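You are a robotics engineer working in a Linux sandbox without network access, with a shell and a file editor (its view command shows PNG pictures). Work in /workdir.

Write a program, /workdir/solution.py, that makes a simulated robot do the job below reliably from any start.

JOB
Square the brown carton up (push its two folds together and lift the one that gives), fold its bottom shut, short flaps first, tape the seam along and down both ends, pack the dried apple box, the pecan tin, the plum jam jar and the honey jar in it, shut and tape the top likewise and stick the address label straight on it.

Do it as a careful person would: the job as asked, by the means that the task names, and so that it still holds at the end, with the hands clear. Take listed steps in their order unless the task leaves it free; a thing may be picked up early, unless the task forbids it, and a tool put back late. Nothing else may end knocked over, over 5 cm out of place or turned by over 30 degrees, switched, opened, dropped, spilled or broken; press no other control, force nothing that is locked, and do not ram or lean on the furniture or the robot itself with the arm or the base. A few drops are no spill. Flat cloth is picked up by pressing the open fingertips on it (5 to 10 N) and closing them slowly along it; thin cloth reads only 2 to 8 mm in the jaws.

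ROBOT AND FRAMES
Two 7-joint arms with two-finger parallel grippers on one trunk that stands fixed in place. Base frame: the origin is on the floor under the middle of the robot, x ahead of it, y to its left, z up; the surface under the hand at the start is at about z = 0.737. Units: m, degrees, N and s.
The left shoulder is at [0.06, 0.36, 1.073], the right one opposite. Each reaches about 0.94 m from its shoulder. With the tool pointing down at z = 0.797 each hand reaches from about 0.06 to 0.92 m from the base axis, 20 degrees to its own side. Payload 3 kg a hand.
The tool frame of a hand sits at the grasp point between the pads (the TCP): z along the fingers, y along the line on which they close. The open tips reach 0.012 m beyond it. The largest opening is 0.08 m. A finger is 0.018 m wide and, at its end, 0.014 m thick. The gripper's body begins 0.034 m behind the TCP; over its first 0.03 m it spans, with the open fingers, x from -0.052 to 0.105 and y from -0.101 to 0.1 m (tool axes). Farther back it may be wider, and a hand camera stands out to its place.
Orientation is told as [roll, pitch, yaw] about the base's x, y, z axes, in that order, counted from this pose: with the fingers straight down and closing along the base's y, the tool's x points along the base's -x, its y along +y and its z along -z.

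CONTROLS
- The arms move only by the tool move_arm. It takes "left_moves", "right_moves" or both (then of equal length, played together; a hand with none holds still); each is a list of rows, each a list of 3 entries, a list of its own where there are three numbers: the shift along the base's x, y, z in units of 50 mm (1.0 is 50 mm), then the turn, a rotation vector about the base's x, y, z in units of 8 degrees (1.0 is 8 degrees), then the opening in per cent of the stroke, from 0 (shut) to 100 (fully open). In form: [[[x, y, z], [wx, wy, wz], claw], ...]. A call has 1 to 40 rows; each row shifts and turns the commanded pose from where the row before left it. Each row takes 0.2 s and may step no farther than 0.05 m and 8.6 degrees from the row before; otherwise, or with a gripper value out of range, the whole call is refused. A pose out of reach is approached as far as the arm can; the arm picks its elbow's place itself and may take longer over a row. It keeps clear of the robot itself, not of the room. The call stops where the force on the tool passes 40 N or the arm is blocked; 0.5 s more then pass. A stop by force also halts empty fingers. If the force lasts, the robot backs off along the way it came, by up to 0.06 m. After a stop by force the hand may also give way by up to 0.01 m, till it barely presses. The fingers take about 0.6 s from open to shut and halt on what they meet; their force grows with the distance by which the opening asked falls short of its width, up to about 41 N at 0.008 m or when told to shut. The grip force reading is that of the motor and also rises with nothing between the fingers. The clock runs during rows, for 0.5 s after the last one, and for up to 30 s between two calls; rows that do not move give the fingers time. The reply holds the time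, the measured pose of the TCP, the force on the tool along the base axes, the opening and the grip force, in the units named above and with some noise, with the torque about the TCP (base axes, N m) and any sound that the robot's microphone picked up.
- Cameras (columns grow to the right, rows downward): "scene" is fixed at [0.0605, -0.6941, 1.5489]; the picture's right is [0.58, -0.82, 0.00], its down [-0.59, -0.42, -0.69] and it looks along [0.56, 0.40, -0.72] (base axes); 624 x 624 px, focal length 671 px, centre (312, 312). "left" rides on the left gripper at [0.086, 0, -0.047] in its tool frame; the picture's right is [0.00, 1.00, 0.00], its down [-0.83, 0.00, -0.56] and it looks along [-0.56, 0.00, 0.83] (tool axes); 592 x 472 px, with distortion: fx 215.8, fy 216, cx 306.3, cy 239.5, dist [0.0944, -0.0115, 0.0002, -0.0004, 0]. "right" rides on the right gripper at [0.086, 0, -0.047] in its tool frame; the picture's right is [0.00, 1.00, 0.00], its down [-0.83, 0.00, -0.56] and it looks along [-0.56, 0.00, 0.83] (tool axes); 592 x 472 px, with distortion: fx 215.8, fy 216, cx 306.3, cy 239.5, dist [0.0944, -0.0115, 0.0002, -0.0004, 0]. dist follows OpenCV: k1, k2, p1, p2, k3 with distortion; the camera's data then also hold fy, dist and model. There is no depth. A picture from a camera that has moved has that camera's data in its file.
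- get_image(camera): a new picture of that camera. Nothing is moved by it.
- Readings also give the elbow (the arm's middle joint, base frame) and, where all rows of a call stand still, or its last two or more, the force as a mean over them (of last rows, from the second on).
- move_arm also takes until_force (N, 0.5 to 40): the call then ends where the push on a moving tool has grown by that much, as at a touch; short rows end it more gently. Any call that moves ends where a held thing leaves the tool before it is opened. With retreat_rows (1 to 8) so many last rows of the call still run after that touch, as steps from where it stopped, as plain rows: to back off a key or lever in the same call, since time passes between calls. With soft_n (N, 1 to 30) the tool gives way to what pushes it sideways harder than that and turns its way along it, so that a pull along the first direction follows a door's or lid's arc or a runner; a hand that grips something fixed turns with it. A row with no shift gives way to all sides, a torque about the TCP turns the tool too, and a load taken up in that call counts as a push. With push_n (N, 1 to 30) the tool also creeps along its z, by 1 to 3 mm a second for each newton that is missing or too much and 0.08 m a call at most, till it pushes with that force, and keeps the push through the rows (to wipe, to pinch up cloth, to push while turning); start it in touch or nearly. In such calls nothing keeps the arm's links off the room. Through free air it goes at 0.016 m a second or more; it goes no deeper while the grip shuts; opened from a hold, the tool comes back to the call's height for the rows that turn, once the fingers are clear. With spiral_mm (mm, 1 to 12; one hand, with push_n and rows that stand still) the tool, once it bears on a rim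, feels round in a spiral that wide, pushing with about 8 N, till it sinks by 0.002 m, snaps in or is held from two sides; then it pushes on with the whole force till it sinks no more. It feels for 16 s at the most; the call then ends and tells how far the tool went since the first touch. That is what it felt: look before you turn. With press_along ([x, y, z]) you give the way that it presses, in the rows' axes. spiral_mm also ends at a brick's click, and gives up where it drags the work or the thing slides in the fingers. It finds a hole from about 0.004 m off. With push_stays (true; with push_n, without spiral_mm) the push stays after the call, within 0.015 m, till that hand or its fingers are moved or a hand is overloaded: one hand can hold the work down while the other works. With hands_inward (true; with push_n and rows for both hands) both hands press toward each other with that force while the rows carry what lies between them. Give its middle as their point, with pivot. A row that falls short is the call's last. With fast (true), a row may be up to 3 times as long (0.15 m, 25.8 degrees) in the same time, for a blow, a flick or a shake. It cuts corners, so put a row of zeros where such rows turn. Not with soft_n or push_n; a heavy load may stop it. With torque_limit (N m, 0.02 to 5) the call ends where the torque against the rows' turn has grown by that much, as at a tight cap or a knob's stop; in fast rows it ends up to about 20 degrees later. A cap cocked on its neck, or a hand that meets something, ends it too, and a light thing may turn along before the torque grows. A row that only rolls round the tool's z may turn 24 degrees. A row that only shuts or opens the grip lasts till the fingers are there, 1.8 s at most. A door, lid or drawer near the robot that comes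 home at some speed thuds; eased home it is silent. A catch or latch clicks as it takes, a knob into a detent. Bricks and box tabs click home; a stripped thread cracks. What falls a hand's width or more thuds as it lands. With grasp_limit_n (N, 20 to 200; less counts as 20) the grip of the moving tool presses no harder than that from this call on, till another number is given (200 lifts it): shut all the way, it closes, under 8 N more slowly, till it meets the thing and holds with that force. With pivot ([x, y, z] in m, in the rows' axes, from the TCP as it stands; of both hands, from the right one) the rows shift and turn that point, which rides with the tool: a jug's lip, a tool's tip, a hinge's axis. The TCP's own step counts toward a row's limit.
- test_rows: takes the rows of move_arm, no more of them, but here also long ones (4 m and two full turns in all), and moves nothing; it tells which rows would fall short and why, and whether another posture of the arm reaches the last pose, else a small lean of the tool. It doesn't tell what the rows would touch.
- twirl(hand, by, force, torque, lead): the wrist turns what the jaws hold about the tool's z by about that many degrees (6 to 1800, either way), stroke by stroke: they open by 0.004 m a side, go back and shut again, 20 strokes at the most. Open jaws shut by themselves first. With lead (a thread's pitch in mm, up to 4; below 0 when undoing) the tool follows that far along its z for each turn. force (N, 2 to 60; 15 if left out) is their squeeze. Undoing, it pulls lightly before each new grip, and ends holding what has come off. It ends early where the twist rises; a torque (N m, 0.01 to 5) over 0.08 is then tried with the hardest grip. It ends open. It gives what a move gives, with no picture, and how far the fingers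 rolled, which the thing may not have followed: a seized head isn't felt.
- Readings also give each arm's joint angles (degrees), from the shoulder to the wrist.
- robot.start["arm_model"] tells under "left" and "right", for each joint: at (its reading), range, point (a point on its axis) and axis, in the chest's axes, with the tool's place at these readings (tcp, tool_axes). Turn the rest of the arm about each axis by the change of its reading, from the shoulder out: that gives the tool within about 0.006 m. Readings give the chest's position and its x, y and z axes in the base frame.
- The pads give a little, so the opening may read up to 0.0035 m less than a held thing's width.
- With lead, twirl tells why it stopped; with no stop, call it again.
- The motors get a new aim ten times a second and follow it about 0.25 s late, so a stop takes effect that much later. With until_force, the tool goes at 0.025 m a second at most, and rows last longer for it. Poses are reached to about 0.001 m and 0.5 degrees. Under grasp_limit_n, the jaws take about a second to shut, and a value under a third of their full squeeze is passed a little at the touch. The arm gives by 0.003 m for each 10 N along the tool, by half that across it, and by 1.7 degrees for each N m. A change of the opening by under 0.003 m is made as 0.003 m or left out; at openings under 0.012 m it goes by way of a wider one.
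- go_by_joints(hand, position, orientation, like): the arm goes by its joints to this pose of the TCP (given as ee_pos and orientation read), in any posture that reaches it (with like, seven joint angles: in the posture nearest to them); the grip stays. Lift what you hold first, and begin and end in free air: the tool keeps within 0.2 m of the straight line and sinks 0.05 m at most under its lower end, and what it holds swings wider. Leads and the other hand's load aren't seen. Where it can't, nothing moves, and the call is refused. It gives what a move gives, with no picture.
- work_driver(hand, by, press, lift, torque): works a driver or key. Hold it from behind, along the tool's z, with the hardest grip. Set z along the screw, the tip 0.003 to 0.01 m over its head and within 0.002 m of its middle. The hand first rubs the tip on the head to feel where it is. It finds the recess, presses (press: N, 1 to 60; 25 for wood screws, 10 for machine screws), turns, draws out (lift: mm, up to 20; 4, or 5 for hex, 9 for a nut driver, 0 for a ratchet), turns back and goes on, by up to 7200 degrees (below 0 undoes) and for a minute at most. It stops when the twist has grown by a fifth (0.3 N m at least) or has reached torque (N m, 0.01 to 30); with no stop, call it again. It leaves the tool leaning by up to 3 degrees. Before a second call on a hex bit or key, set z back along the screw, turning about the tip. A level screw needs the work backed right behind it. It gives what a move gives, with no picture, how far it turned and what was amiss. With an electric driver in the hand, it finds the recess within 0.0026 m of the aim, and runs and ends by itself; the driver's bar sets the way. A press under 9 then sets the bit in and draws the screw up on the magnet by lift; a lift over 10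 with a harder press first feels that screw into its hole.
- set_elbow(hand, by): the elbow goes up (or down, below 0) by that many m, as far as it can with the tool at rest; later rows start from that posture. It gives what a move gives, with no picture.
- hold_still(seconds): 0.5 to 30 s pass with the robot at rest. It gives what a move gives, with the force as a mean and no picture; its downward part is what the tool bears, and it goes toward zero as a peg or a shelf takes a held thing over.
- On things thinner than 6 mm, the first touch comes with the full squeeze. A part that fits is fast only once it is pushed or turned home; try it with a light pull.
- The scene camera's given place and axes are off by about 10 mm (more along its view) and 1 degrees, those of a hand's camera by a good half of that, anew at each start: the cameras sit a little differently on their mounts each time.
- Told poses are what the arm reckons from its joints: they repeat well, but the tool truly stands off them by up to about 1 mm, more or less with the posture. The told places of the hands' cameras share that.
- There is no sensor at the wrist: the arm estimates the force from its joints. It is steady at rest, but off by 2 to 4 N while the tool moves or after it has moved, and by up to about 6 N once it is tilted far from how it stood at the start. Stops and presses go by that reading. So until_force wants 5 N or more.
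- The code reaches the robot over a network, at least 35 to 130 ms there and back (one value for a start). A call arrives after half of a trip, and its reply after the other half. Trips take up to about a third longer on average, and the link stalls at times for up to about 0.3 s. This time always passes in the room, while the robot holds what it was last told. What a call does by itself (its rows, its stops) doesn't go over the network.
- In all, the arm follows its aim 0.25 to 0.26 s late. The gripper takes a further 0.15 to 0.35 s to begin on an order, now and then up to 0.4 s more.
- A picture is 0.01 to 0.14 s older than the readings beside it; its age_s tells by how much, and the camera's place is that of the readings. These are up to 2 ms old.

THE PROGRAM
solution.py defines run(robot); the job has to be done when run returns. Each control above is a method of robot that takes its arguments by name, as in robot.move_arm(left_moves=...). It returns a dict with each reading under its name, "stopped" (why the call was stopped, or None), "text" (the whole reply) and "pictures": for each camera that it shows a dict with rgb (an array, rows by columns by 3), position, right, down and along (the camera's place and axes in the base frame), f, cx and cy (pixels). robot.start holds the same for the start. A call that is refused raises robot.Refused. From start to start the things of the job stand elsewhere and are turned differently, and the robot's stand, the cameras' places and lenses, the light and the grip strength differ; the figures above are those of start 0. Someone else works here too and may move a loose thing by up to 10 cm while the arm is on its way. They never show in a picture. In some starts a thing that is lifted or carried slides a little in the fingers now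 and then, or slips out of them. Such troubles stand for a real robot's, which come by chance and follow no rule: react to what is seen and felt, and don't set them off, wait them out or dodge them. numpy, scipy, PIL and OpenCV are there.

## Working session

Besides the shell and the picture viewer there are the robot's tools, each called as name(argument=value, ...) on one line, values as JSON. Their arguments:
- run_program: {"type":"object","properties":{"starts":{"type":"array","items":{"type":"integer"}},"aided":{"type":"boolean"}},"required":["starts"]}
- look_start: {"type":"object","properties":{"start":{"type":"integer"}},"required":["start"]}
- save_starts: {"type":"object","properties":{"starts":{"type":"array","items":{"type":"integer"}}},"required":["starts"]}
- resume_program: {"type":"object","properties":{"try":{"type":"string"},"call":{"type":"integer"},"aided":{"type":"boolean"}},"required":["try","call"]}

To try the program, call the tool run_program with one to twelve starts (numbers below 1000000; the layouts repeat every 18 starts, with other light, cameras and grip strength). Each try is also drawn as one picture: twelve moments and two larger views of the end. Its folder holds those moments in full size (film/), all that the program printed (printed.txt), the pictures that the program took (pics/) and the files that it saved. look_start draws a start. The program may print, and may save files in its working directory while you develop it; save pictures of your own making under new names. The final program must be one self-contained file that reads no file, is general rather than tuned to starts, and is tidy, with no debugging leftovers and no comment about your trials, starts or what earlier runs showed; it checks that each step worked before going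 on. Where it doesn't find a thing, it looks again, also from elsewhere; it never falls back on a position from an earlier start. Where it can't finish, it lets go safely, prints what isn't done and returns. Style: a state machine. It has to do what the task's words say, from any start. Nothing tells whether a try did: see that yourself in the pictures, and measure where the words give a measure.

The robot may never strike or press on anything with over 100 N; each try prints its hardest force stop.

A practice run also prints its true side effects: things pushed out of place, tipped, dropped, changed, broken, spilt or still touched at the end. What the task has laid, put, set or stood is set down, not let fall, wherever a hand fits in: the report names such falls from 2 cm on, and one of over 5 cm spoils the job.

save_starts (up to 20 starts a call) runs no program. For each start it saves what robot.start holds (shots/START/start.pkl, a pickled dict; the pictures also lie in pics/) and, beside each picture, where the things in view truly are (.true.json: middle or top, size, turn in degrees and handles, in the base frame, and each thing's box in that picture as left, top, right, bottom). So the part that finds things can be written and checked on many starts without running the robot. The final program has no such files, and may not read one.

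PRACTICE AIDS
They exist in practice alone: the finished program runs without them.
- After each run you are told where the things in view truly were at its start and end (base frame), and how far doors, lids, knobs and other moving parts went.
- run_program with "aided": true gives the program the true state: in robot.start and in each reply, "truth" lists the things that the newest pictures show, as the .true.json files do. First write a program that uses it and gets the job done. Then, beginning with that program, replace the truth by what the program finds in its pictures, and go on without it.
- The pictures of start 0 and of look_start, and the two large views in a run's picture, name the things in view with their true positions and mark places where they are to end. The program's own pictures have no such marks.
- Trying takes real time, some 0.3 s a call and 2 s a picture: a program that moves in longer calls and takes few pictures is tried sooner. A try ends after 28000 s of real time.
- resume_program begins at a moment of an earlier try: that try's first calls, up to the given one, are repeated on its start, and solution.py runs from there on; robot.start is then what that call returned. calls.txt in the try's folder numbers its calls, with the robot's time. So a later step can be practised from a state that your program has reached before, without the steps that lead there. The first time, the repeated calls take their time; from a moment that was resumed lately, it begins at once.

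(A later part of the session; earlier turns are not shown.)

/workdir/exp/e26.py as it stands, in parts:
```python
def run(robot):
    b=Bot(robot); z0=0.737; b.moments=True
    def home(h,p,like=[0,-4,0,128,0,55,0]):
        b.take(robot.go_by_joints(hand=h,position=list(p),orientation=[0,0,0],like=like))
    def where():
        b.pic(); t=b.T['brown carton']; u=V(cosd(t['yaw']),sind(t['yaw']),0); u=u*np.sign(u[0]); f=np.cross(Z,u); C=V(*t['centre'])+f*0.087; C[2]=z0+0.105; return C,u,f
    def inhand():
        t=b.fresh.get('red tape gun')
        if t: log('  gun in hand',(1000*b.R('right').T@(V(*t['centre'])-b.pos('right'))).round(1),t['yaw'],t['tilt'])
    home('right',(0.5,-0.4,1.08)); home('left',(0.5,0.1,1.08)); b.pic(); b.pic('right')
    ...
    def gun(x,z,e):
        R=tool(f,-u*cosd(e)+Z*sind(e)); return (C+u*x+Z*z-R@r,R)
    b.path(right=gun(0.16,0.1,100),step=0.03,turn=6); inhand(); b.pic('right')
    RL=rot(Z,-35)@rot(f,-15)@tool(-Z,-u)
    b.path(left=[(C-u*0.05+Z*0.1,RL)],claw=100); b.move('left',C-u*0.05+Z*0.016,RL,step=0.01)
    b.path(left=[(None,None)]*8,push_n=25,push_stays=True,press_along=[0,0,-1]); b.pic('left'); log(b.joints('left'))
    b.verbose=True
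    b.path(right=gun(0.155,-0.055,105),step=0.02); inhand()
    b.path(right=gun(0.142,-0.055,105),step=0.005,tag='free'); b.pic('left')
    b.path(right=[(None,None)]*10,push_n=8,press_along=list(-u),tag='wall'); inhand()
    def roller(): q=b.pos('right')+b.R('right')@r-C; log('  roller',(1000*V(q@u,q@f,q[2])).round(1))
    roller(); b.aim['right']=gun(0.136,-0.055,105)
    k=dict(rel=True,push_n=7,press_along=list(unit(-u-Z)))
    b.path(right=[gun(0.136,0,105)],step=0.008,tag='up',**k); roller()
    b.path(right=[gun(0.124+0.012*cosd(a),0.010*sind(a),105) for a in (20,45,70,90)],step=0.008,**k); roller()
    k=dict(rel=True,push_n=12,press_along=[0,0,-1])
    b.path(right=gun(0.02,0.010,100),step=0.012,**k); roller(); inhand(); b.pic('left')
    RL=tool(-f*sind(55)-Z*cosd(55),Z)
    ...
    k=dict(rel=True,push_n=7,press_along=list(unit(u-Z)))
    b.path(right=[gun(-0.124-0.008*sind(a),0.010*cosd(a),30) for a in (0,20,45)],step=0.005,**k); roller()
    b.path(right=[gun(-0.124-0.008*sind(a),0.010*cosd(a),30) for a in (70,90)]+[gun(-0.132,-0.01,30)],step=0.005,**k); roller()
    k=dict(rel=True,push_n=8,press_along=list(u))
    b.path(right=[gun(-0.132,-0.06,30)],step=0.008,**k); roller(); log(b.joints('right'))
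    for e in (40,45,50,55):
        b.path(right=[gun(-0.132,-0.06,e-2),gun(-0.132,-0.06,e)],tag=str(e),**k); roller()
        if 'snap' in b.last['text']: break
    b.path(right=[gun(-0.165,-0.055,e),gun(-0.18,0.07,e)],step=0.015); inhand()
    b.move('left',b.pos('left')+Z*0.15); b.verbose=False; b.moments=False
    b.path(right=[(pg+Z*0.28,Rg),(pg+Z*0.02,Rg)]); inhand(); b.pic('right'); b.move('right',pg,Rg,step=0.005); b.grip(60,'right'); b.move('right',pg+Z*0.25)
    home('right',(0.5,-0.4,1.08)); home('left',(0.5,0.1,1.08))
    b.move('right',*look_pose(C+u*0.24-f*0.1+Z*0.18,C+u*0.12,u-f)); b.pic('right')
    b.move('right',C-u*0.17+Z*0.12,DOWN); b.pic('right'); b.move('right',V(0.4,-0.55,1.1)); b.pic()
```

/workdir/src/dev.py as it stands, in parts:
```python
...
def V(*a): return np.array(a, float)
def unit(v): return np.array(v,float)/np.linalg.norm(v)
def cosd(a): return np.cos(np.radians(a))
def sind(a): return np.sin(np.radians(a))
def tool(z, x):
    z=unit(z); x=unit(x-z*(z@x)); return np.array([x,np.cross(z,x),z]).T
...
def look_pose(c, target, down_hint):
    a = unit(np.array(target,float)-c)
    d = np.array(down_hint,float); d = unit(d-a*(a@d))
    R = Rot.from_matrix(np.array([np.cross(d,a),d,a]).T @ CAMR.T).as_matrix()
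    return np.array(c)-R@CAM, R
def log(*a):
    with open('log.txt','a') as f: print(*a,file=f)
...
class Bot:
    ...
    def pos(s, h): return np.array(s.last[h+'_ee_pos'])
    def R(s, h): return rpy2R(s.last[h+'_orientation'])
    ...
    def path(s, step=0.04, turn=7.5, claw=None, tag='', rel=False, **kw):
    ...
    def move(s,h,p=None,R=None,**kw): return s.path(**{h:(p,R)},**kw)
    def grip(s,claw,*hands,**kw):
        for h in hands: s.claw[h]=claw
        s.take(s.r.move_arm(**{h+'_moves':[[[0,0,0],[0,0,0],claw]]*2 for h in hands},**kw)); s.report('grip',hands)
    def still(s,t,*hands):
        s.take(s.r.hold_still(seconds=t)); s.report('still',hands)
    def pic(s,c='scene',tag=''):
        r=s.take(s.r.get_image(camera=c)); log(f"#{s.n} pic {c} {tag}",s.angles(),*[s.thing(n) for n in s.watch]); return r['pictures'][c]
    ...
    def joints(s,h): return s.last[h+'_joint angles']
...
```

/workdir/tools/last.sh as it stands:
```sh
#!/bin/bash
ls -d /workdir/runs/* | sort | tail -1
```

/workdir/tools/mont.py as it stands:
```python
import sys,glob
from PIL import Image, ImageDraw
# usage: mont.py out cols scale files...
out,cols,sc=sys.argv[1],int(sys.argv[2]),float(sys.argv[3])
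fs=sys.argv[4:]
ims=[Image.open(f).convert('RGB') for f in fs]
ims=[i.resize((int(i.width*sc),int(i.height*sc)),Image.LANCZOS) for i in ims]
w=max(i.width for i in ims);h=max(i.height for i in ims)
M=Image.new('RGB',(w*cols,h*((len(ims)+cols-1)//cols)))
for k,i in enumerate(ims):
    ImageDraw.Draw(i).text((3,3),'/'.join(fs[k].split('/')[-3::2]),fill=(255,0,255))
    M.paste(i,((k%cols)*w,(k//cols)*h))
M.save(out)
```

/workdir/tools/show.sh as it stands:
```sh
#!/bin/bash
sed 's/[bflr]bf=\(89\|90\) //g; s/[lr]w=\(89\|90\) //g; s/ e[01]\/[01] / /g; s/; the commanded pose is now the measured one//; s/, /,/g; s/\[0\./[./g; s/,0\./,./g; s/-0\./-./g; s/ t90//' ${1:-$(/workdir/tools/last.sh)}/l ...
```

```bash
cd /workdir; tools/show.sh
```

```text
#3 pic scene  btf=53 ftf=53 ltf=87 rtf=87 carton:[.602,-.385,.79] y-175
#4 pic right  btf=53 ftf=53 ltf=87 rtf=87 carton:[.602,-.385,.79] y-175
#5  R 526,-609,766 o0,0,-16 F-1.1,-.2,-.6 w47.9 M-.08,-.09,-.05 
#6 grip R 526,-609,765 o0,0,-16 F-.1,-1.4,.1 w22.1 M-.12,.13,-.14 
#7 pic right  btf=53 ftf=53 ltf=87 rtf=87 carton:[.602,-.385,.79] y-175
  gun in hand [-52.5  17.1  -.7] -16.0 0
#8  R 525,-609,795 o-0,0,-16 F1.7,-1.0,-6.7 w22.1 M-.02,.47,-.11 
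#9  R 527,-610,1017 o0,-0,-16 F-.9,-.6,-6.2 w22.1 M-.08,.17,-.05 
  gun in hand [-52.4  16.7  -1.3] -16.0 0
#10 pic scene  btf=53 ftf=53 ltf=87 rtf=87 carton:[.602,-.385,.79] y-175
  gun in hand [-52.4  16.7  -1.3] -16.0 0
#11  R 820,-279,1127 o-90,80,-174 F2.5,-.7,-5.5 w22.1 M-.19,.13,.38 
  gun in hand [-52.6  17.3  -.6] -174.0 90
#12 pic right  btf=53 ftf=53 ltf=87 rtf=87 carton:[.602,-.385,.79] y-175
#13  L 544,-304,942 o0,-15,-30 F0.0,-.3,1.4 w80.1 M0.13,-.07,.01 
#14  L 545,-304,864 o0,-16,-30 F-1.2,-.5,7.7 w79.8 M-.02,-.17,.44 e6/1 
#15  L 545,-304,856 o0,-16,-30 F-5.5,6.3,24.7 w79.5 M0.27,.13,.06 e7/0 
#16 pic left  btf=90 ftf=90 ltf=90 rtf=90 carton:[.602,-.385,.79] y-175
[42.4,62.2,21.1,59.6,-32.4,48.9,39.4]
#17  R 829,-278,967 o-91,75,-176 F1.7,.9,-6.7 w22.1 M-.14,-.03,.39 e2/0  btf=90 ftf=90 ltf=90 rtf=90 carton:[.602,-.385,.79] y-175
  gun in hand [-52.4  17.2  -.5] -176.0 90
#18 free R 818,-278,964 o-89,75,-174 F3.4,.4,-6.3 w22.1 M-.09,.16,.41 e2/0  btf=90 ftf=90 ltf=90 rtf=90 carton:[.602,-.385,.79] y-175
#19 pic left  btf=90 ftf=90 ltf=90 rtf=90 carton:[.602,-.385,.79] y-175
#20 wall R 812,-279,963 o-89,75,-174 F2.7,.5,-6.2 w22.1 M-.12,-.05,.46 e7/0  btf=90 ftf=90 ltf=90 rtf=90 carton:[.602,-.385,.79] y-175
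  gun in hand [-52.3  17.7  -1.1] -174.0 90
  roller [135.4  -.7 -57. ]
#21 up R 798,-280,1004 o-89,77,-174 F9.3,-.5,-8.6 w22.4 M0.28,-1.06,.36 e21/2 heard: rip btf=90 ftf=90 ltf=90 rtf=90 carton:[.602,-.385,.79] y-175
  roller [128.9  -.4 -18.7]
#22  R 784,-282,1012 o-90,77,-175 F11.4,3.3,-7.2 w23.8 M0.26,-1.21,.70 e24/2 heard: rip btf=90 ftf=90 ltf=90 rtf=90 carton:[.602,-.385,.79] y-175
  roller [115.7  -.3 -11.3]
#23  R 669,-291,978 o-93,85,-179 F22.8,4.3,-2.7 w38.6 M0.32,-2.54,.07 e60/5 heard: rip,snap,rip btf=90 ftf=90 ltf=90 rtf=90 carton:[.6,-.386,.79] y-174
  roller [ 25.5   2.  -54.1]
  gun in hand [-40.8  49.7  -1.3] 5.0 91
#24 pic left  btf=90 ftf=90 ltf=90 rtf=90 carton:[.6,-.386,.79] y-174
#25  L 543,-304,872 o-0,-15,-30 F-2.2,-1.5,5.2 w80.1 M-.16,.12,.16 e14/0  btf=73 ftf=75 ltf=88 rtf=88 carton:[.569,-.388,.79] y-169
#26  L 531,-153,898 o0,-15,-30 F-.4,-1.6,-1.3 w80.1 M0.07,-.10,.21 e4/0 heard: rip btf=29 ftf=52 ltf=87 rtf=87 carton:[.457,-.32,.79] y-180
#27  L 589,-229,894 o-1,55,94 F-.1,-.6,.5 w80.1 M0.21,-.09,.12 e2/0  btf=56 ftf=52 ltf=87 rtf=87 carton:[.432,-.332,.79] y165
[10.2,57.6,48.1,91.5,37.9,7.3,86.1]
#28  L 588,-228,857 o0,55,95 F-2.4,-2.5,5.0 w80.1 M0.30,-.23,.43  btf=89 ftf=52 ltf=89 rtf=89 carton:[.432,-.332,.79] y165
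#29  L 589,-229,855 o2,56,96 F-1.3,-2.4,20.2 w80.1 M0.02,.49,.53 e3/1  btf=90 ftf=52 ltf=90 rtf=90 carton:[.432,-.332,.79] y165
#30  R 384,-317,939 o92,36,5 F17.2,1.5,10.6 w26.9 M0.11,-.64,.30 e56/6 heard: rip,snap stopped in row 21 (right hand): the force on the tool passed its limit at 43 N (the readings are from after the stop) btf=90 ftf=40 l
  roller [-72.5   0.2 -42.2]
  gun in hand [-72.2  35.3   6.8] 8.0 94
#31  R 341,-321,914 o92,38,5 F4.3,1.3,-4.8 w22.1 M-.20,.23,.66 e66/8 heard: thud,thud  carton:[.23,-.303,.121] y70
  roller [-121.1   -.8  -72.8]
#32  R 342,-321,897 o92,35,5 F2.1,1.8,5.9 w22.4 M-.36,-1.16,.48 e67/6   carton:[.23,-.303,.121] y70
  roller [-114.8   -.8  -83.3]
#33  R 357,-320,848 o92,34,5 F1.3,-.2,7.5 w27.7 M-.18,-1.81,.40 e75/4   carton:[.23,-.303,.121] y70
  roller [ -96.    -.1 -129.9]
[-52.9,32.3,21.4,145.6,51.0,85.1,-46.0]
#34 40 R 388,-317,872 o91,44,5 F0.0,.0,5.3 w29.1 M-.02,-1.67,.23 e79/4   carton:[.23,-.303,.121] y70
  roller [ -91.5   -.7 -128. ]
#35 45 R 406,-316,883 o91,49,4 F-.2,-.9,7.4 w29.7 M-.05,-1.91,.30 e81/4   carton:[.23,-.303,.121] y70
  roller [ -87.4   -1.2 -126.1]
#36 50 R 423,-314,893 o91,53,5 F1.1,.6,7.7 w30.2 M0.11,-1.79,.45 e83/4   carton:[.23,-.303,.121] y70
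  roller [ -83.4   -.8 -124.3]
#37 55 R 443,-312,901 o91,59,4 F0.5,.5,10.0 w31.4 M0.07,-1.93,.33 e87/4   carton:[.23,-.303,.121] y70
  roller [ -79.2   -.9 -123.3]
#38  R 330,-321,1086 o90,59,5 F1.3,-.8,-5.8 w22.1 M-.31,.43,.29 e4/4   carton:[.23,-.303,.121] y70
  gun in hand [-71.3  17.4   3.2] 5.0 90
#39  L 576,-237,1004 o5,56,98 F-.7,-1.5,-.1 w80.1 M0.18,-.29,.29   carton:[.23,-.303,.121] y70
#40  R 526,-609,786 o0,0,-16 F-.5,.6,-5.1 w22.1 
  gun in hand [-71.9  16.2   3.5] -15.0 1
#41 pic right   carton:[.23,-.303,.121] y70
#42  R 527,-610,769 o0,-1,-16 F-2.6,.3,3.4 w22.1 e3/1 
#43 grip R 526,-610,769 o0,-1,-16 F1.0,-.9,-.8 w47.9 
#44  R 526,-609,1013 o-0,-0,-16 F2.2,-1.9,-2.8 w47.9 e3/1 
#47  R 697,-379,985 o6,47,-22 F0.1,.3,-2.7 w47.9 e136/32 right hand out of reach,approached as far as the arm can: row 8 (row 8: the arm is stretched; short by 0.017 m and 4.0 degrees)
#48 pic right   carton:[.23,-.303,.121] y70
#49  R 425,-313,962 o-0,-0,0 F-.5,-1.5,-1.0 w47.9 
#50 pic right   carton:[.23,-.303,.121] y70
#51  R 400,-551,1100 o0,0,0 F2.0,-1.3,-2.5 w47.9 
#52 pic scene   carton:[.23,-.303,.121] y70
```

```bash
cd /workdir
for d in runs/0[2-4]*; do echo $d $(stat -c %y $d/solution.py | cut -c12-19) $(stat -c %y $d/film.png | cut -c12-19) $(tail -1 $d/calls.txt | cut -c1-40) $(ls $d/pics/*.png 2>/dev/null| wc -l); done; ps aux --sort=-%cpu | head -5 | cut -c1-150
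```

```text
runs/020_start0 01:02:29 00:00:00 84 150.8 s get_image 4
runs/021_start0 01:03:58 00:00:00 86 148.8 s get_image 5
runs/022_start0 01:06:47 00:00:00 99 166.2 s get_image 8
runs/023_start0 01:09:23 00:00:00 113 201.8 s get_image 10
runs/024_start0 01:12:54 00:00:00 97 297.8 s hold_still 1
runs/025_start0 01:16:38 00:00:00 135 391.8 s get_image 4
runs/026_start0 01:22:12 00:00:00 160 437.3 s get_image 8
runs/027_start0 01:26:24 00:00:00 178 453.5 s get_image 7
runs/028_start0 01:29:10 00:00:00 207 493.0 s get_image 7
runs/029_start0 01:33:34 00:00:00 237 553.9 s get_image 7
runs/030_start0 01:38:57 00:00:00 332 695.5 s get_image 17
runs/031_start0 01:45:04 00:00:00 334 714.0 s get_image 16
runs/032_start0 01:49:15 00:00:00 303 654.7 s get_image 2
runs/033_start0 01:53:10 00:00:00 245 566.9 s get_image 2
runs/034_start0 01:54:41 00:00:00 150 236.1 s move_arm 20
runs/034_start12 01:54:41 00:00:00 195 312.2 s move_arm 20
runs/035_start0 02:01:54 00:00:00 239 355.7 s move_arm 28
runs/035_start13 02:01:54 00:00:00 201 305.7 s move_arm 28
runs/036_start0 02:09:26 00:00:00 357 764.0 s get_image 15
runs/037_start0 02:17:04 00:00:00 399 854.5 s get_image 11
runs/038_start0 02:28:17 00:00:00 420 885.4 s get_image 11
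runs/039_start0 02:34:17 00:00:00 367 778.7 s get_image 5
runs/040_start0 02:35:27 00:00:00 409 857.0 s get_image 13
USER       PID %CPU %MEM    VSZ   RSS TTY      STAT START   TIME COMMAND
agent     4341  4.3  0.0   5600  2872 ?        S    02:40   0:00 bash /dev/fd/3
root         1  0.2  0.3  64948 13052 ?        S<Ll 00:06   0:20 /process_api --firecracker-init --addr 0.0.0.0:2024 --max-ws-buffer-size 32768 --bloc
root      4240  0.1  0.0      0     0 ?        I    02:34   0:00 [kdamond.0]
```

```bash
cd /workdir && python3 - <<'E'
s=open('exp/e26.py').read()
a=s.index("    b.path(right=[(None,None)]*10,push_n=8"); e=s.index("    b.path(right=[gun(-0.165")
new='''    def roller(): q=b.pos('right')+b.R('right')@r-C; log('  roller',(1000*V(q@u,q@f,q[2])).round(1),'real',round(time.time()-t0),'t',b.last['t'])
    def on(x,z,a,e,F=7):
        n=V(cosd(a),sind(a)); lever=0.196*sind(a-(180-e-9.7)); d=0.012-max(0.003,F*(0.15+29.7*lever**2)/1000)-0.001
        return gun(x+n[0]*d,z+n[1]*d,e)
    k=dict(rel=True)
    b.aim['right']=(b.pos('right'),b.R('right'))
    b.path(right=on(.124,-.055,0,105),step=0.005,tag='wall',**k); roller()
    b.path(right=on(.124,0,0,105),step=0.01,tag='up',**k); roller()
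    b.path(right=[on(.124,0,a,105) for a in (30,60,90)]+[on(.11,0,90,105)],step=0.008,**k); roller()
    b.path(right=on(0.02,0,90,100),step=0.012,**k); roller(); inhand(); b.pic('left')
    RL=tool(-f*sind(55)-Z*cosd(55),Z)
    b.move('left',b.pos('left')+Z*0.03); b.move('left',b.pos('left')+Z*0.03+f*0.15)
    b.move('left',C+f*0.07+Z*0.05,RL);  log(b.joints('left')); b.move('left',C+f*0.07+Z*0.014,RL,step=0.01)
    b.path(left=[(None,None)]*8,push_n=20,push_stays=True,press_along=[0,0,-1])
    b.path(right=[on(x,0,90,e) for x,e in zip(np.linspace(0.02,-0.10,12),np.linspace(100,30,12))],step=0.025,**k); roller(); inhand()
    b.path(right=[on(-.124,0,a,30) for a in (90,120,150,180)]+[on(-.124,-.01,180,30)],step=0.008,**k); roller()
    b.path(right=on(-.124,-.06,180,30),step=0.01,**k); roller(); log(b.joints('right'))
    for e in (40,45,50,55):
        b.path(right=[on(-.124,-0.06,180,e-2),on(-.124,-0.06,180,e)],tag=str(e),**k); roller()
        if 'snap' in b.last['text']: break
'''
s=s[:a]+new+s[e:]
s=s.replace("b=Bot(robot);","import time; t0=time.time(); b=Bot(robot);")
s=s.replace("b.move('right',*look_pose(C+u*0.24-f*0.1+Z*0.18,C+u*0.12,u-f))","b.move('right',C+u*0.16+Z*0.1,tool(-Z,unit(u-f)))")
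s+="    log('real',round(time.time()-t0))\n"
open('exp/e26.py','w').write(s)
E
cat src/dev.py exp/e26.py > solution.py; (sleep 60; top -b -n 1 | head -15 > /tmp/top.txt) > /dev/null 2>&1 &
```

```text
(no output)
```

resume_program(try="036_start0", call=357, aided=true)

```text
start 0: the program ran to its end; ended at 854 s after 48 calls; force stops 0; side effects: none; picture: runs/041_start0/film.png
truly, at the start (base frame, m): brown carton middle [0.626, -0.223, 0.739], turned -100.0 degrees; dried apple box middle [0.572, 0.027, 0.754], turned -103.0 degrees; brown carton inside top [0.582, -0.215, 0.826], turned -100.0 degrees; pecan tin middle [0.679, 0.162, 0.752], turned -87.0 degrees; plum jam jar middle [0.661, 0.063, 0.766], turned 106.0 degrees; honey jar middle [0.492, 0.071, 0.766], turned 81.0 degrees; address label middle [0.788, 0.063, 0.812], turned -72.0 degrees; brown carton back wall middle [0.596, -0.39, 0.749], turned to 178.0 degrees (shut 90.0, open 0.0); brown carton back bottom flap middle [0.503, -0.374, 0.749], turned to 0.0 degrees (shut 90.0, open 0.0); brown carton right wall middle [0.59, -0.425, 0.742], turned to 2.0 degrees (shut 90.0, open 0.0); brown carton right bottom flap middle [0.501, -0.409, 0.742], turned to -0.0 degrees (shut 90.0, open 0.0); brown carton back top flap middle [0.688, -0.407, 0.749], turned to 0.0 degrees (shut 90.0, open 0.0); brown carton front bottom flap middle [0.533, -0.207, 0.739], turned to 0.0 degrees (shut 90.0, open 0.0); brown carton left wall middle [0.632, -0.189, 0.746], turned to 2.0 degrees (shut 90.0, open 0.0); brown carton right top flap middle [0.678, -0.441, 0.742], turned to -0.0 degrees (shut 90.0, open 0.0); brown carton left bottom flap middle [0.543, -0.173, 0.746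], turned to 0.0 degrees (shut 90.0, open 0.0)
truly, at the end (base frame, m): brown carton middle [0.602, -0.385, 0.79], turned -175.0 degrees; address label middle [0.788, 0.063, 0.812], turned -72.0 degrees; brown carton right top flap middle [0.516, -0.306, 0.836], turned to 90.0 degrees (shut 90.0, open 0.0); brown carton front top flap middle [0.598, -0.342, 0.84], turned to 90.3 degrees (shut 90.0, open 0.0); red tape gun middle [0.581, -0.608, 0.766], turned -16.0 degrees; brown carton right wall middle [0.473, -0.309, 0.79], turned to 89.9 degrees (shut 90.0, open 0.0); brown carton back wall middle [0.586, -0.212, 0.79], turned to 90.1 degrees (shut 90.0, open 0.0); brown carton back top flap middle [0.59, -0.255, 0.84], turned to 90.3 degrees (shut 90.0, open 0.0); label feeder middle [0.812, 0.071, 0.775], turned -72.0 degrees
truly, parts that move: brown carton back wall turns from 90 (shut) to 0 (open) degrees: 178 at the start, 90.1 to 178 on the way, 90.1 at the end; brown carton back bottom flap turns from 90 (shut) to 0 (open) degrees: 0 at the start, 0 to 90 on the way, 90 at the end; brown carton right wall turns from 90 (shut) to 0 (open) degrees: 2 at the start, 2 to 89.9 on the way, 89.9 at the end; brown carton right bottom flap turns from 90 (shut) to 0 (open) degrees: -0 at the start, -0 to -0 on the way, -0 at the end; brown carton back top flap turns from 90 (shut) to 0 (open) degrees: 0 at the start, 0 to 90.3 on the way, 90.3 at the end; brown carton front bottom flap turns from 90 (shut) to 0 (open) degrees: 0 at the start, 0 to 0 on the way, 0 at the end; brown carton left wall turns from 90 (shut) to 0 (open) degrees: 2 at the start, 2 to 89.9 on the way, 89.9 at the end; brown carton right top flap turns from 90 (shut) to 0 (open) degrees: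 -0 at the start, -0 to 90 on the way, 90 at the end
```

```bash
cd /workdir; tools/show.sh | tail -n +17 | sed 's/btf=90 ftf=90 ltf=90 rtf=90//'; cat /tmp/top.txt
```

```text
#15  L 545,-304,856 o-0,-15,-30 F-6.0,6.6,25.8 w79.5 M0.32,.11,.01 e7/0 
#16 pic left   carton:[.602,-.385,.79] y-175
[41.3,62.8,23.2,59.2,-34.3,49.8,39.7]
#17  R 829,-277,964 o-90,75,-176 F1.0,.5,-4.4 w22.1 M-.39,-.12,.32 e2/1   carton:[.602,-.385,.79] y-175
  gun in hand [-51.7  17.3   0.9] -175.0 90
#18 free R 818,-280,966 o-90,75,-174 F3.9,-.3,-6.9 w22.1 M-.06,.16,.43   carton:[.602,-.385,.79] y-175
#19 pic left   carton:[.602,-.385,.79] y-175
#20 wall R 805,-280,967 o-90,77,-175 F7.1,2.4,-5.7 w22.1 M-.04,-.91,.46 e2/2 heard: rip  carton:[.602,-.385,.79] y-175
  roller [135.    0.5 -56.2] real 55 t 796.4
#21 up R 804,-279,1022 o-90,76,-175 F4.1,1.7,-6.8 w22.1 M0.16,-.56,.32 e2/1 heard: snap,rip,rip  carton:[.602,-.385,.79] y-175
  roller [132.2   0.3   0.3] real 59 t 798.2
#22  R 786,-281,1031 o-91,74,-176 F5.6,-1.2,-.1 w22.1 M0.03,.48,.60 e2/1   carton:[.602,-.385,.79] y-175
  roller [108.1   1.3  11.2] real 62 t 799.7
#23  R 680,-290,1037 o-92,79,-177 F4.0,1.5,4.7 w22.1 M-.35,.49,.46 e2/1 heard: rip,rip  carton:[.602,-.385,.79] y-175
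  roller [17.9  2.2 11.1] real 68 t 802.1
  gun in hand [-51.7  17.7  -.1] -175.0 90
#24 pic left   carton:[.602,-.385,.79] y-175
#25  L 544,-303,870 o0,-15,-30 F-.5,-1.1,.2 w80.1 M0.19,-.16,.29 e16/1   carton:[.602,-.385,.79] y-175
#26  L 531,-154,899 o-0,-15,-30 F0.5,-.9,1.7 w80.1 M0.07,-.17,.13   carton:[.602,-.385,.79] y-175
#27  L 588,-229,892 o0,55,95 F-1.0,-.7,-1.0 w80.1 M0.07,-.21,.23   carton:[.602,-.385,.79] y-175
[8.9,59.0,49.8,91.6,35.0,7.0,87.6]
#28  L 588,-228,857 o-0,55,95 F-.3,-1.2,3.5 w80.1 M0.17,-.19,.26   carton:[.602,-.385,.79] y-175
#29  L 590,-229,856 o-0,55,95 F-1.0,-1.6,19.3 w80.1 M-.01,.01,.32 e2/0   carton:[.602,-.385,.79] y-175
#30  R 344,-319,974 o90,28,6 F5.7,.0,2.0 w21.8 M-.21,-.63,.61 e2/2 heard: rip,rip,rip  carton:[.602,-.385,.79] y-175
  roller [-97.1   2.3  10.7] real 102 t 818.1
  gun in hand [-51.3  17.7   0.3] 5.0 90
#31  R 312,-322,957 o90,31,6 F-.3,.7,-5.7 w22.1 M-.36,.79,.43 e2/1 heard: rip,rip  carton:[.602,-.385,.79] y-175
  roller [-135.3    2.6  -14.2] real 105 t 820.2
#32  R 312,-322,907 o90,31,6 F0.9,2.5,-4.9 w22.1 M-.29,.72,.59 e2/1 heard: rip  carton:[.602,-.385,.79] y-175
  roller [-135.     2.4  -63.7] real 108 t 821.8
[-39.0,15.2,5.5,154.9,51.2,95.5,-50.1]
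#33 40 R 338,-320,932 o90,42,5 F-1.5,-.3,-7.3 w22.1 M-.17,.88,.43 e1/2 heard: snap,rip  carton:[.602,-.385,.79] y-175
  roller [-134.     1.6  -62.9] real 110 t 822.9
#34  R 289,-325,1062 o90,39,5 F2.8,1.1,-7.2 w22.1 M-.11,.46,.41 heard: snap  carton:[.602,-.385,.79] y-175
  gun in hand [-52.1  17.4   0.6] 5.0 90
#35  L 588,-228,995 o-0,55,95 F0.0,-2.1,-.3 w80.1 M0.23,-.14,.04 e11/0   carton:[.602,-.385,.79] y-175
#36  R 526,-610,786 o0,0,-16 F0.0,-1.3,-5.8 w22.1 
  gun in hand [-51.8  16.7   0.5] -16.0 0
#37 pic right   carton:[.602,-.385,.79] y-175
#38  R 526,-610,767 o0,-0,-16 F0.3,-1.0,-2.8 w22.1 
#39 grip R 526,-610,766 o-0,0,-16 F1.0,-.4,.2 w47.9 
#40  R 526,-610,1015 o-0,0,-16 F0.3,-1.1,-.3 w47.9 
#43  R 753,-285,944 o-0,-0,140 F1.2,-.5,-.9 w47.9 e2/1 
#44 pic right   carton:[.602,-.385,.79] y-175
#45  R 424,-313,963 o0,-0,0 F0.9,.1,-2.3 w47.9 
#46 pic right   carton:[.602,-.385,.79] y-175
#47  R 400,-550,1099 o0,0,0 F0.1,-.9,-1.0 w47.9 
#48 pic scene  btf=90 ftf=90 rtf=90 carton:[.602,-.385,.79] y-175
real 136
top - 02:41:13 up  2:34,  0 users,  load average: 0.00, 0.00, 0.00
Tasks: 84 total, 1 running, 83 sleep, 0 d-sleep, 0 stopped, 0 zombie
%Cpu(s):  0.0 us,  0.0 sy,  0.0 ni,100.0 id,  0.0 wa,  0.0 hi,  0.0 si,  0.0 st 
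MiB Mem :   3984.7 total,   3603.5 free,    337.8 used,    261.4 buff/cache     
MiB Swap:      0.0 total,      0.0 free,      0.0 used.   3647.0 avail Mem 

  PID USER      PR  NI    VIRT    RES    SHR S  %CPU  %MEM     TIME+ COMMAND
    1 root      10 -10   66084  13860  10036 S   0.0   0.3   0:21.08 process_a+
    2 root      20   0       0      0      0 S   0.0   0.0   0:00.00 kthreadd
    3 root      20   0       0      0      0 S   0.0   0.0   0:00.00 pool_work+
    4 root       0 -20       0      0      0 I   0.0   0.0   0:00.00 kworker/R+
    5 root       0 -20       0      0      0 I   0.0   0.0   0:00.00 kworker/R+
    6 root       0 -20       0      0      0 I   0.0   0.0   0:00.00 kworker/R+
    7 root       0 -20       0      0      0 I   0.0   0.0   0:00.00 kworker/R+
    8 root       0 -20       0      0      0 I   0.0   0.0   0:00.00 kworker/R+
```

```bash
cd /workdir && ls runs/041_start0/pics/*.png; P=runs/041_start0/pics; python3 tools/mont.py view/m.png 3 1 $(ls $P/*.png | tail -9 | sed -n '1p;3p;5,9p' | head -6)
```

```text
runs/041_start0/pics/420_scene.png
runs/041_start0/pics/423_scene.png
runs/041_start0/pics/424_right.png
runs/041_start0/pics/427_right.png
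runs/041_start0/pics/430_scene.png
runs/041_start0/pics/432_right.png
runs/041_start0/pics/436_left.png
runs/041_start0/pics/439_left.png
runs/041_start0/pics/444_left.png
runs/041_start0/pics/458_right.png
runs/041_start0/pics/465_right.png
runs/041_start0/pics/467_right.png
runs/041_start0/pics/469_scene.png
```

View /workdir/view/m.png

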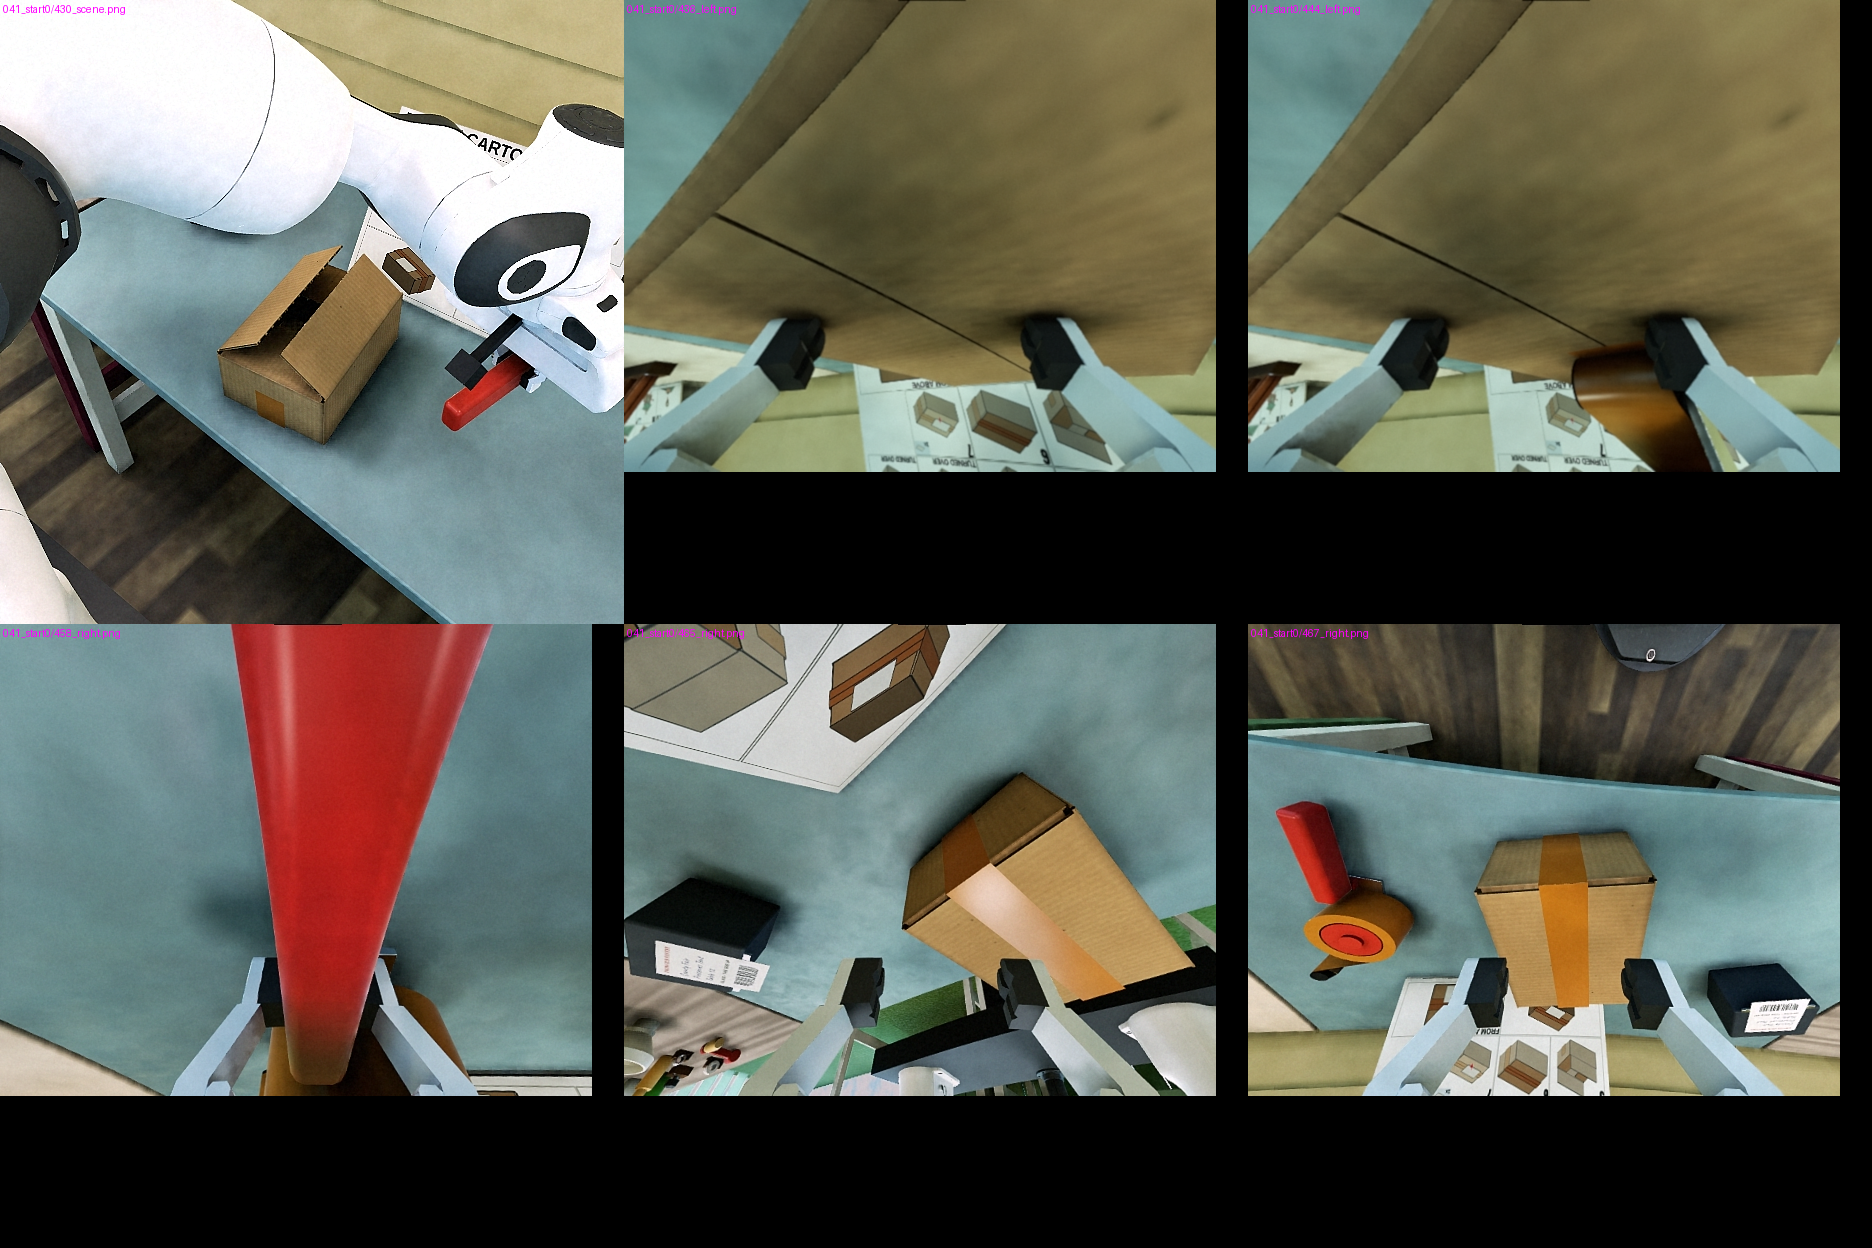

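```bash
cd /workdir
cat > exp/e27.py <<'E'
def run(robot):
    b=Bot(robot); z0=0.737; b.watch=['address label']; b.verbose=True; b.angles=lambda:''
    b.thing=lambda n:(lambda t:f"{t['centre']} s{t['size']} y{t['yaw']:.0f} t{t['tilt']} z{t['foot_top_z']}" if t else '')(b.fresh.get(n))
    b.pic(); t=b.T['brown carton']; u=V(cosd(t['yaw']),sind(t['yaw']),0); u=u*np.sign(u[0]); f=np.cross(Z,u); C=V(*t['centre'])+f*0.087; C[2]=z0+0.105
    t=b.T['address label']; c=V(*t['centre']); a=V(-sind(t['yaw']),cosd(t['yaw']),0); n=np.cross(Z,a)
    R=tool(a*sind(57)-Z*cosd(57),n); g=c-a*0.054+Z*0.007
    b.path(left=[(g-a*0.04+Z*0.1,R),(g-a*0.03,R)],right=look_pose(C-f*0.25+Z*0.09,C+Z*0.02,-Z),claw=50); b.move('left',g,R,step=0.01); b.pic('left'); log(b.joints('left'))
    b.grip(0,'left',grasp_limit_n=20); b.still(0.5,'left'); b.pic('left')
    b.move('left',g-a*0.01+Z*0.02,R,step=0.005)
    b.move('left',g-a*0.03+Z*0.05,R,step=0.01)
    b.move('left',g-a*0.08+Z*0.13,R,step=0.02); b.pic('left')
    def at(x,h,l): return (C-f*0.044+u*x+Z*h,tool(u*sind(l)-Z*cosd(l),f))
    b.path(left=at(-0.02,0.15,55),step=0.03); b.pic('right'); b.pic('left'); log(b.joints('left'))
    b.path(left=at(-0.02,0.09,53),step=0.02); b.pic('right')
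    for h,l in ((0.07,50),(0.05,46),(0.03,42),(0.02,38)):
        b.path(left=at(0.057-np.sqrt(0.109**2-h*h),h,l),step=0.006); b.pic('right')
    b.grip(50,'left'); b.pic('right')
    b.move('left',b.pos('left')-u*0.03,step=0.006); b.pic('right')
    b.move('left',b.pos('left')-u*0.03+Z*0.03,step=0.006); b.pic('right')
E
cat src/dev.py exp/e27.py > solution.py; tail -1 runs/041_start0/calls.txt
```

```text
405 853.9 s get_image
```

resume_program(try="041_start0", call=405, aided=true)

```text
start 0: the program ran to its end; ended at 884 s after 30 calls; force stops 1, the hardest at 62 N; side effects: pp label is still touched; pp carton front top is still touched; picture: runs/042_start0/film.png
truly, at the start (base frame, m): brown carton middle [0.626, -0.223, 0.739], turned -100.0 degrees; dried apple box middle [0.572, 0.027, 0.754], turned -103.0 degrees; brown carton inside top [0.582, -0.215, 0.826], turned -100.0 degrees; pecan tin middle [0.679, 0.162, 0.752], turned -87.0 degrees; plum jam jar middle [0.661, 0.063, 0.766], turned 106.0 degrees; honey jar middle [0.492, 0.071, 0.766], turned 81.0 degrees; address label middle [0.788, 0.063, 0.812], turned -72.0 degrees; brown carton back wall middle [0.596, -0.39, 0.749], turned to 178.0 degrees (shut 90.0, open 0.0); brown carton back bottom flap middle [0.503, -0.374, 0.749], turned to 0.0 degrees (shut 90.0, open 0.0); brown carton right wall middle [0.59, -0.425, 0.742], turned to 2.0 degrees (shut 90.0, open 0.0); brown carton right bottom flap middle [0.501, -0.409, 0.742], turned to -0.0 degrees (shut 90.0, open 0.0); brown carton back top flap middle [0.688, -0.407, 0.749], turned to 0.0 degrees (shut 90.0, open 0.0); brown carton front bottom flap middle [0.533, -0.207, 0.739], turned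 to 0.0 degrees (shut 90.0, open 0.0); brown carton left wall middle [0.632, -0.189, 0.746], turned to 2.0 degrees (shut 90.0, open 0.0); brown carton right top flap middle [0.678, -0.441, 0.742], turned to -0.0 degrees (shut 90.0, open 0.0); brown carton left bottom flap middle [0.543, -0.173, 0.746], turned to 0.0 degrees (shut 90.0, open 0.0)
truly, at the end (base frame, m): brown carton middle [0.618, -0.324, 0.79], turned -163.0 degrees; pecan tin middle [0.687, -0.233, 0.759], turned -73.0 degrees; plum jam jar middle [0.604, -0.272, 0.769], turned 79.0 degrees; address label middle [0.606, -0.283, 0.851], turned -73.0 degrees; brown carton front top flap middle [0.605, -0.283, 0.84], turned to 90.3 degrees (shut 90.0, open 0.0); brown carton right top flap middle [0.517, -0.264, 0.836], turned to 90.0 degrees (shut 90.0, open 0.0); brown carton back top flap middle [0.577, -0.191, 0.866], turned to 52.8 degrees (shut 90.0, open 0.0); brown carton left top flap middle [0.667, -0.218, 0.836], turned to 90.0 degrees (shut 90.0, open 0.0); brown carton front bottom flap middle [0.605, -0.282, 0.739], turned to 90.0 degrees (shut 90.0, open 0.0); brown carton back wall middle [0.567, -0.158, 0.79], turned to 90.1 degrees (shut 90.0, open 0.0); brown carton left bottom flap middle [0.667, -0.218, 0.743], turned to 89.7 degrees (shut 90.0, open 0.0); brown carton left wall middle [0.709, -0.205, 0.79], turned to 89.9 degrees (shut 90.0, open 0.0); leaflet middle [0.932, -0.427, 0.87], turned -94.0 degrees; red tape gun middle [0.56, -0.676, 0.766], turned -32.0 degrees
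truly, parts that move: brown carton back wall turns from 90 (shut) to 0 (open) degrees: 178 at the start, 90.1 to 178 on the way, 90.1 at the end; brown carton back bottom flap turns from 90 (shut) to 0 (open) degrees: 0 at the start, 0 to 90 on the way, 90 at the end; brown carton right wall turns from 90 (shut) to 0 (open) degrees: 2 at the start, 2 to 89.9 on the way, 89.9 at the end; brown carton right bottom flap turns from 90 (shut) to 0 (open) degrees: -0 at the start, -0 to -0 on the way, -0 at the end; brown carton back top flap turns from 90 (shut) to 0 (open) degrees: 0 at the start, 0 to 90.3 on the way, 52.8 at the end; brown carton front bottom flap turns from 90 (shut) to 0 (open) degrees: 0 at the start, 0 to 90 on the way, 90 at the end; brown carton left wall turns from 90 (shut) to 0 (open) degrees: 2 at the start, 2 to 89.9 on the way, 89.9 at the end; brown carton right top flap turns from 90 (shut) to 0 (open) degrees: -0 at the start, -0 to 90 on the way, 90 at the end
```

```bash
cd /workdir; tools/show.sh; P=$(tools/last.sh)/pics; python3 tools/mont.py view/m.png 4 0.66 $(ls $P/*.png | tail -12)
```

```text
#1 pic scene   [.788,.063,.812] s[.076,.114,.0] y-72 t0 z[.812,.813]
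#2  L 708,37,821 o57,0,-72 F0.7,-3.3,-.2 w40.0 e2/0 | R 678,-399,865 o180,71,108 F2.7,1.3,-1.7 w40.0 e2/0   [.788,.063,.812] s[.076,.114,.0] y-72 t0 z[.812,.813]
#3  L 737,47,818 o57,0,-72 F0.4,-2.0,1.3 w40.0   [.788,.063,.812] s[.076,.114,.0] y-72 t0 z[.812,.813]
#4 pic left   [.788,.063,.812] s[.076,.114,.0] y-72 t0 z[.812,.813]
[19.7,48.7,12.4,92.8,-104.3,44.8,39.7]
#5 grip L 738,47,826 o58,-0,-72 F-2.8,1.8,12.9 w2.8   [.788,.063,.819] s[.076,.114,.0] y-72 t0 z[.812,.826]
#6 still L 738,47,826 o58,-0,-72 F-2.3,1.5,12.4 w3.1   [.788,.063,.819] s[.076,.114,.0] y-72 t0 z[.812,.826]
#7 pic left   [.788,.063,.819] s[.076,.114,.0] y-72 t0 z[.812,.826]
#8  L 727,43,834 o56,0,-72 F2.2,-1.2,4.0 w0.3 e5/1   [.773,.058,.832] s[.076,.114,.0] y-72 t34 z[.812,.852]
#9  L 707,36,867 o56,0,-72 F1.5,-3.1,1.7 w0.3 e2/1   [.755,.052,.839] s[.076,.114,.0] y-72 t28 z[.812,.866]
#10  L 661,23,949 o57,0,-72 F0.9,-2.5,1.8 w0.3   [.701,.035,.91] s[.076,.114,.0] y-72 t45 z[.872,.949]
#11 pic left   [.701,.035,.91] s[.076,.114,.0] y-72 t45 z[.872,.949]
#12  L 616,-279,992 o55,0,-72 F1.4,-3.9,1.3 w0.3   [.656,-.267,.952] s[.076,.114,.0] y-72 t47 z[.913,.991]
#13 pic right   [.656,-.267,.952] s[.076,.114,.0] y-72 t47 z[.913,.991]
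#14 pic left   [.656,-.267,.952] s[.076,.114,.0] y-72 t47 z[.913,.991]
[50.7,66.2,21.7,39.4,-77.3,76.9,6.9]
#15  L 615,-280,932 o53,-0,-72 F1.2,-2.9,2.8 w0.3   [.664,-.265,.908] s[.076,.114,.0] y-72 t23 z[.885,.931]
#16 pic right   [.664,-.265,.908] s[.076,.114,.0] y-72 t23 z[.885,.931]
#17  L 610,-282,912 o50,-0,-72 F2.0,-2.6,5.5 w0.3   [.659,-.267,.887] s[.076,.114,.0] y-72 t23 z[.864,.911]
#18 pic right   [.659,-.267,.887] s[.076,.114,.0] y-72 t23 z[.864,.911]
#19  L 596,-286,892 o46,0,-72 F-.5,-3.5,2.5 w0.3   [.648,-.272,.878] s[.076,.114,.0] y-72 t5 z[.86,.896]
#20 pic right   [.648,-.271,.878] s[.076,.114,.0] y-72 t5 z[.86,.896]
#21  L 592,-286,874 o43,0,-72 F1.5,.1,6.8 w0.3 e3/1   [.631,-.275,.872] s[.076,.114,.0] y-72 t47 z[.845,.9]
#22 pic right   [.631,-.275,.872] s[.076,.114,.0] y-72 t47 z[.844,.899]
#23  L 590,-288,870 o39,-0,-72 F4.1,2.6,16.5 w0.8 e9/1   [.629,-.276,.869] s[.076,.114,.0] y-71 t47 z[.842,.897]
#24 pic right   [.629,-.276,.869] s[.076,.114,.0] y-71 t47 z[.842,.896]
#25 grip L 593,-287,876 o40,-0,-72 F2.9,.2,5.2 w39.5   [.631,-.274,.854] s[.076,.114,.0] y-73 t3 z[.842,.865]
#26 pic right   [.631,-.274,.854] s[.076,.114,.0] y-73 t3 z[.842,.865]
#27  L 569,-296,871 o38,-1,-71 F6.5,2.8,18.9 w38.1 e7/3 left hand out of reach,approached as far as the arm can: row 5 (row 5: the arm would meet the other arm; short by 0.006 m and 0.0 degrees)  [.606,-.283,.851] s[.076
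#28 pic right   [.606,-.283,.851] s[.076,.114,.0] y-73 t0 z[.842,.86]
#29  L 569,-296,871 o38,-1,-71 F6.5,2.8,19.3 w38.1 e42/0 left hand out of reach,approached as far as the arm can: row 1 (row 1: the arm would meet the other arm; short by 0.005 m and 0.0 degrees)  [.606,-.283,.851] s[.07
#30 pic right   [.606,-.283,.851] s[.076,.114,.0] y-73 t0 z[.842,.86]
```

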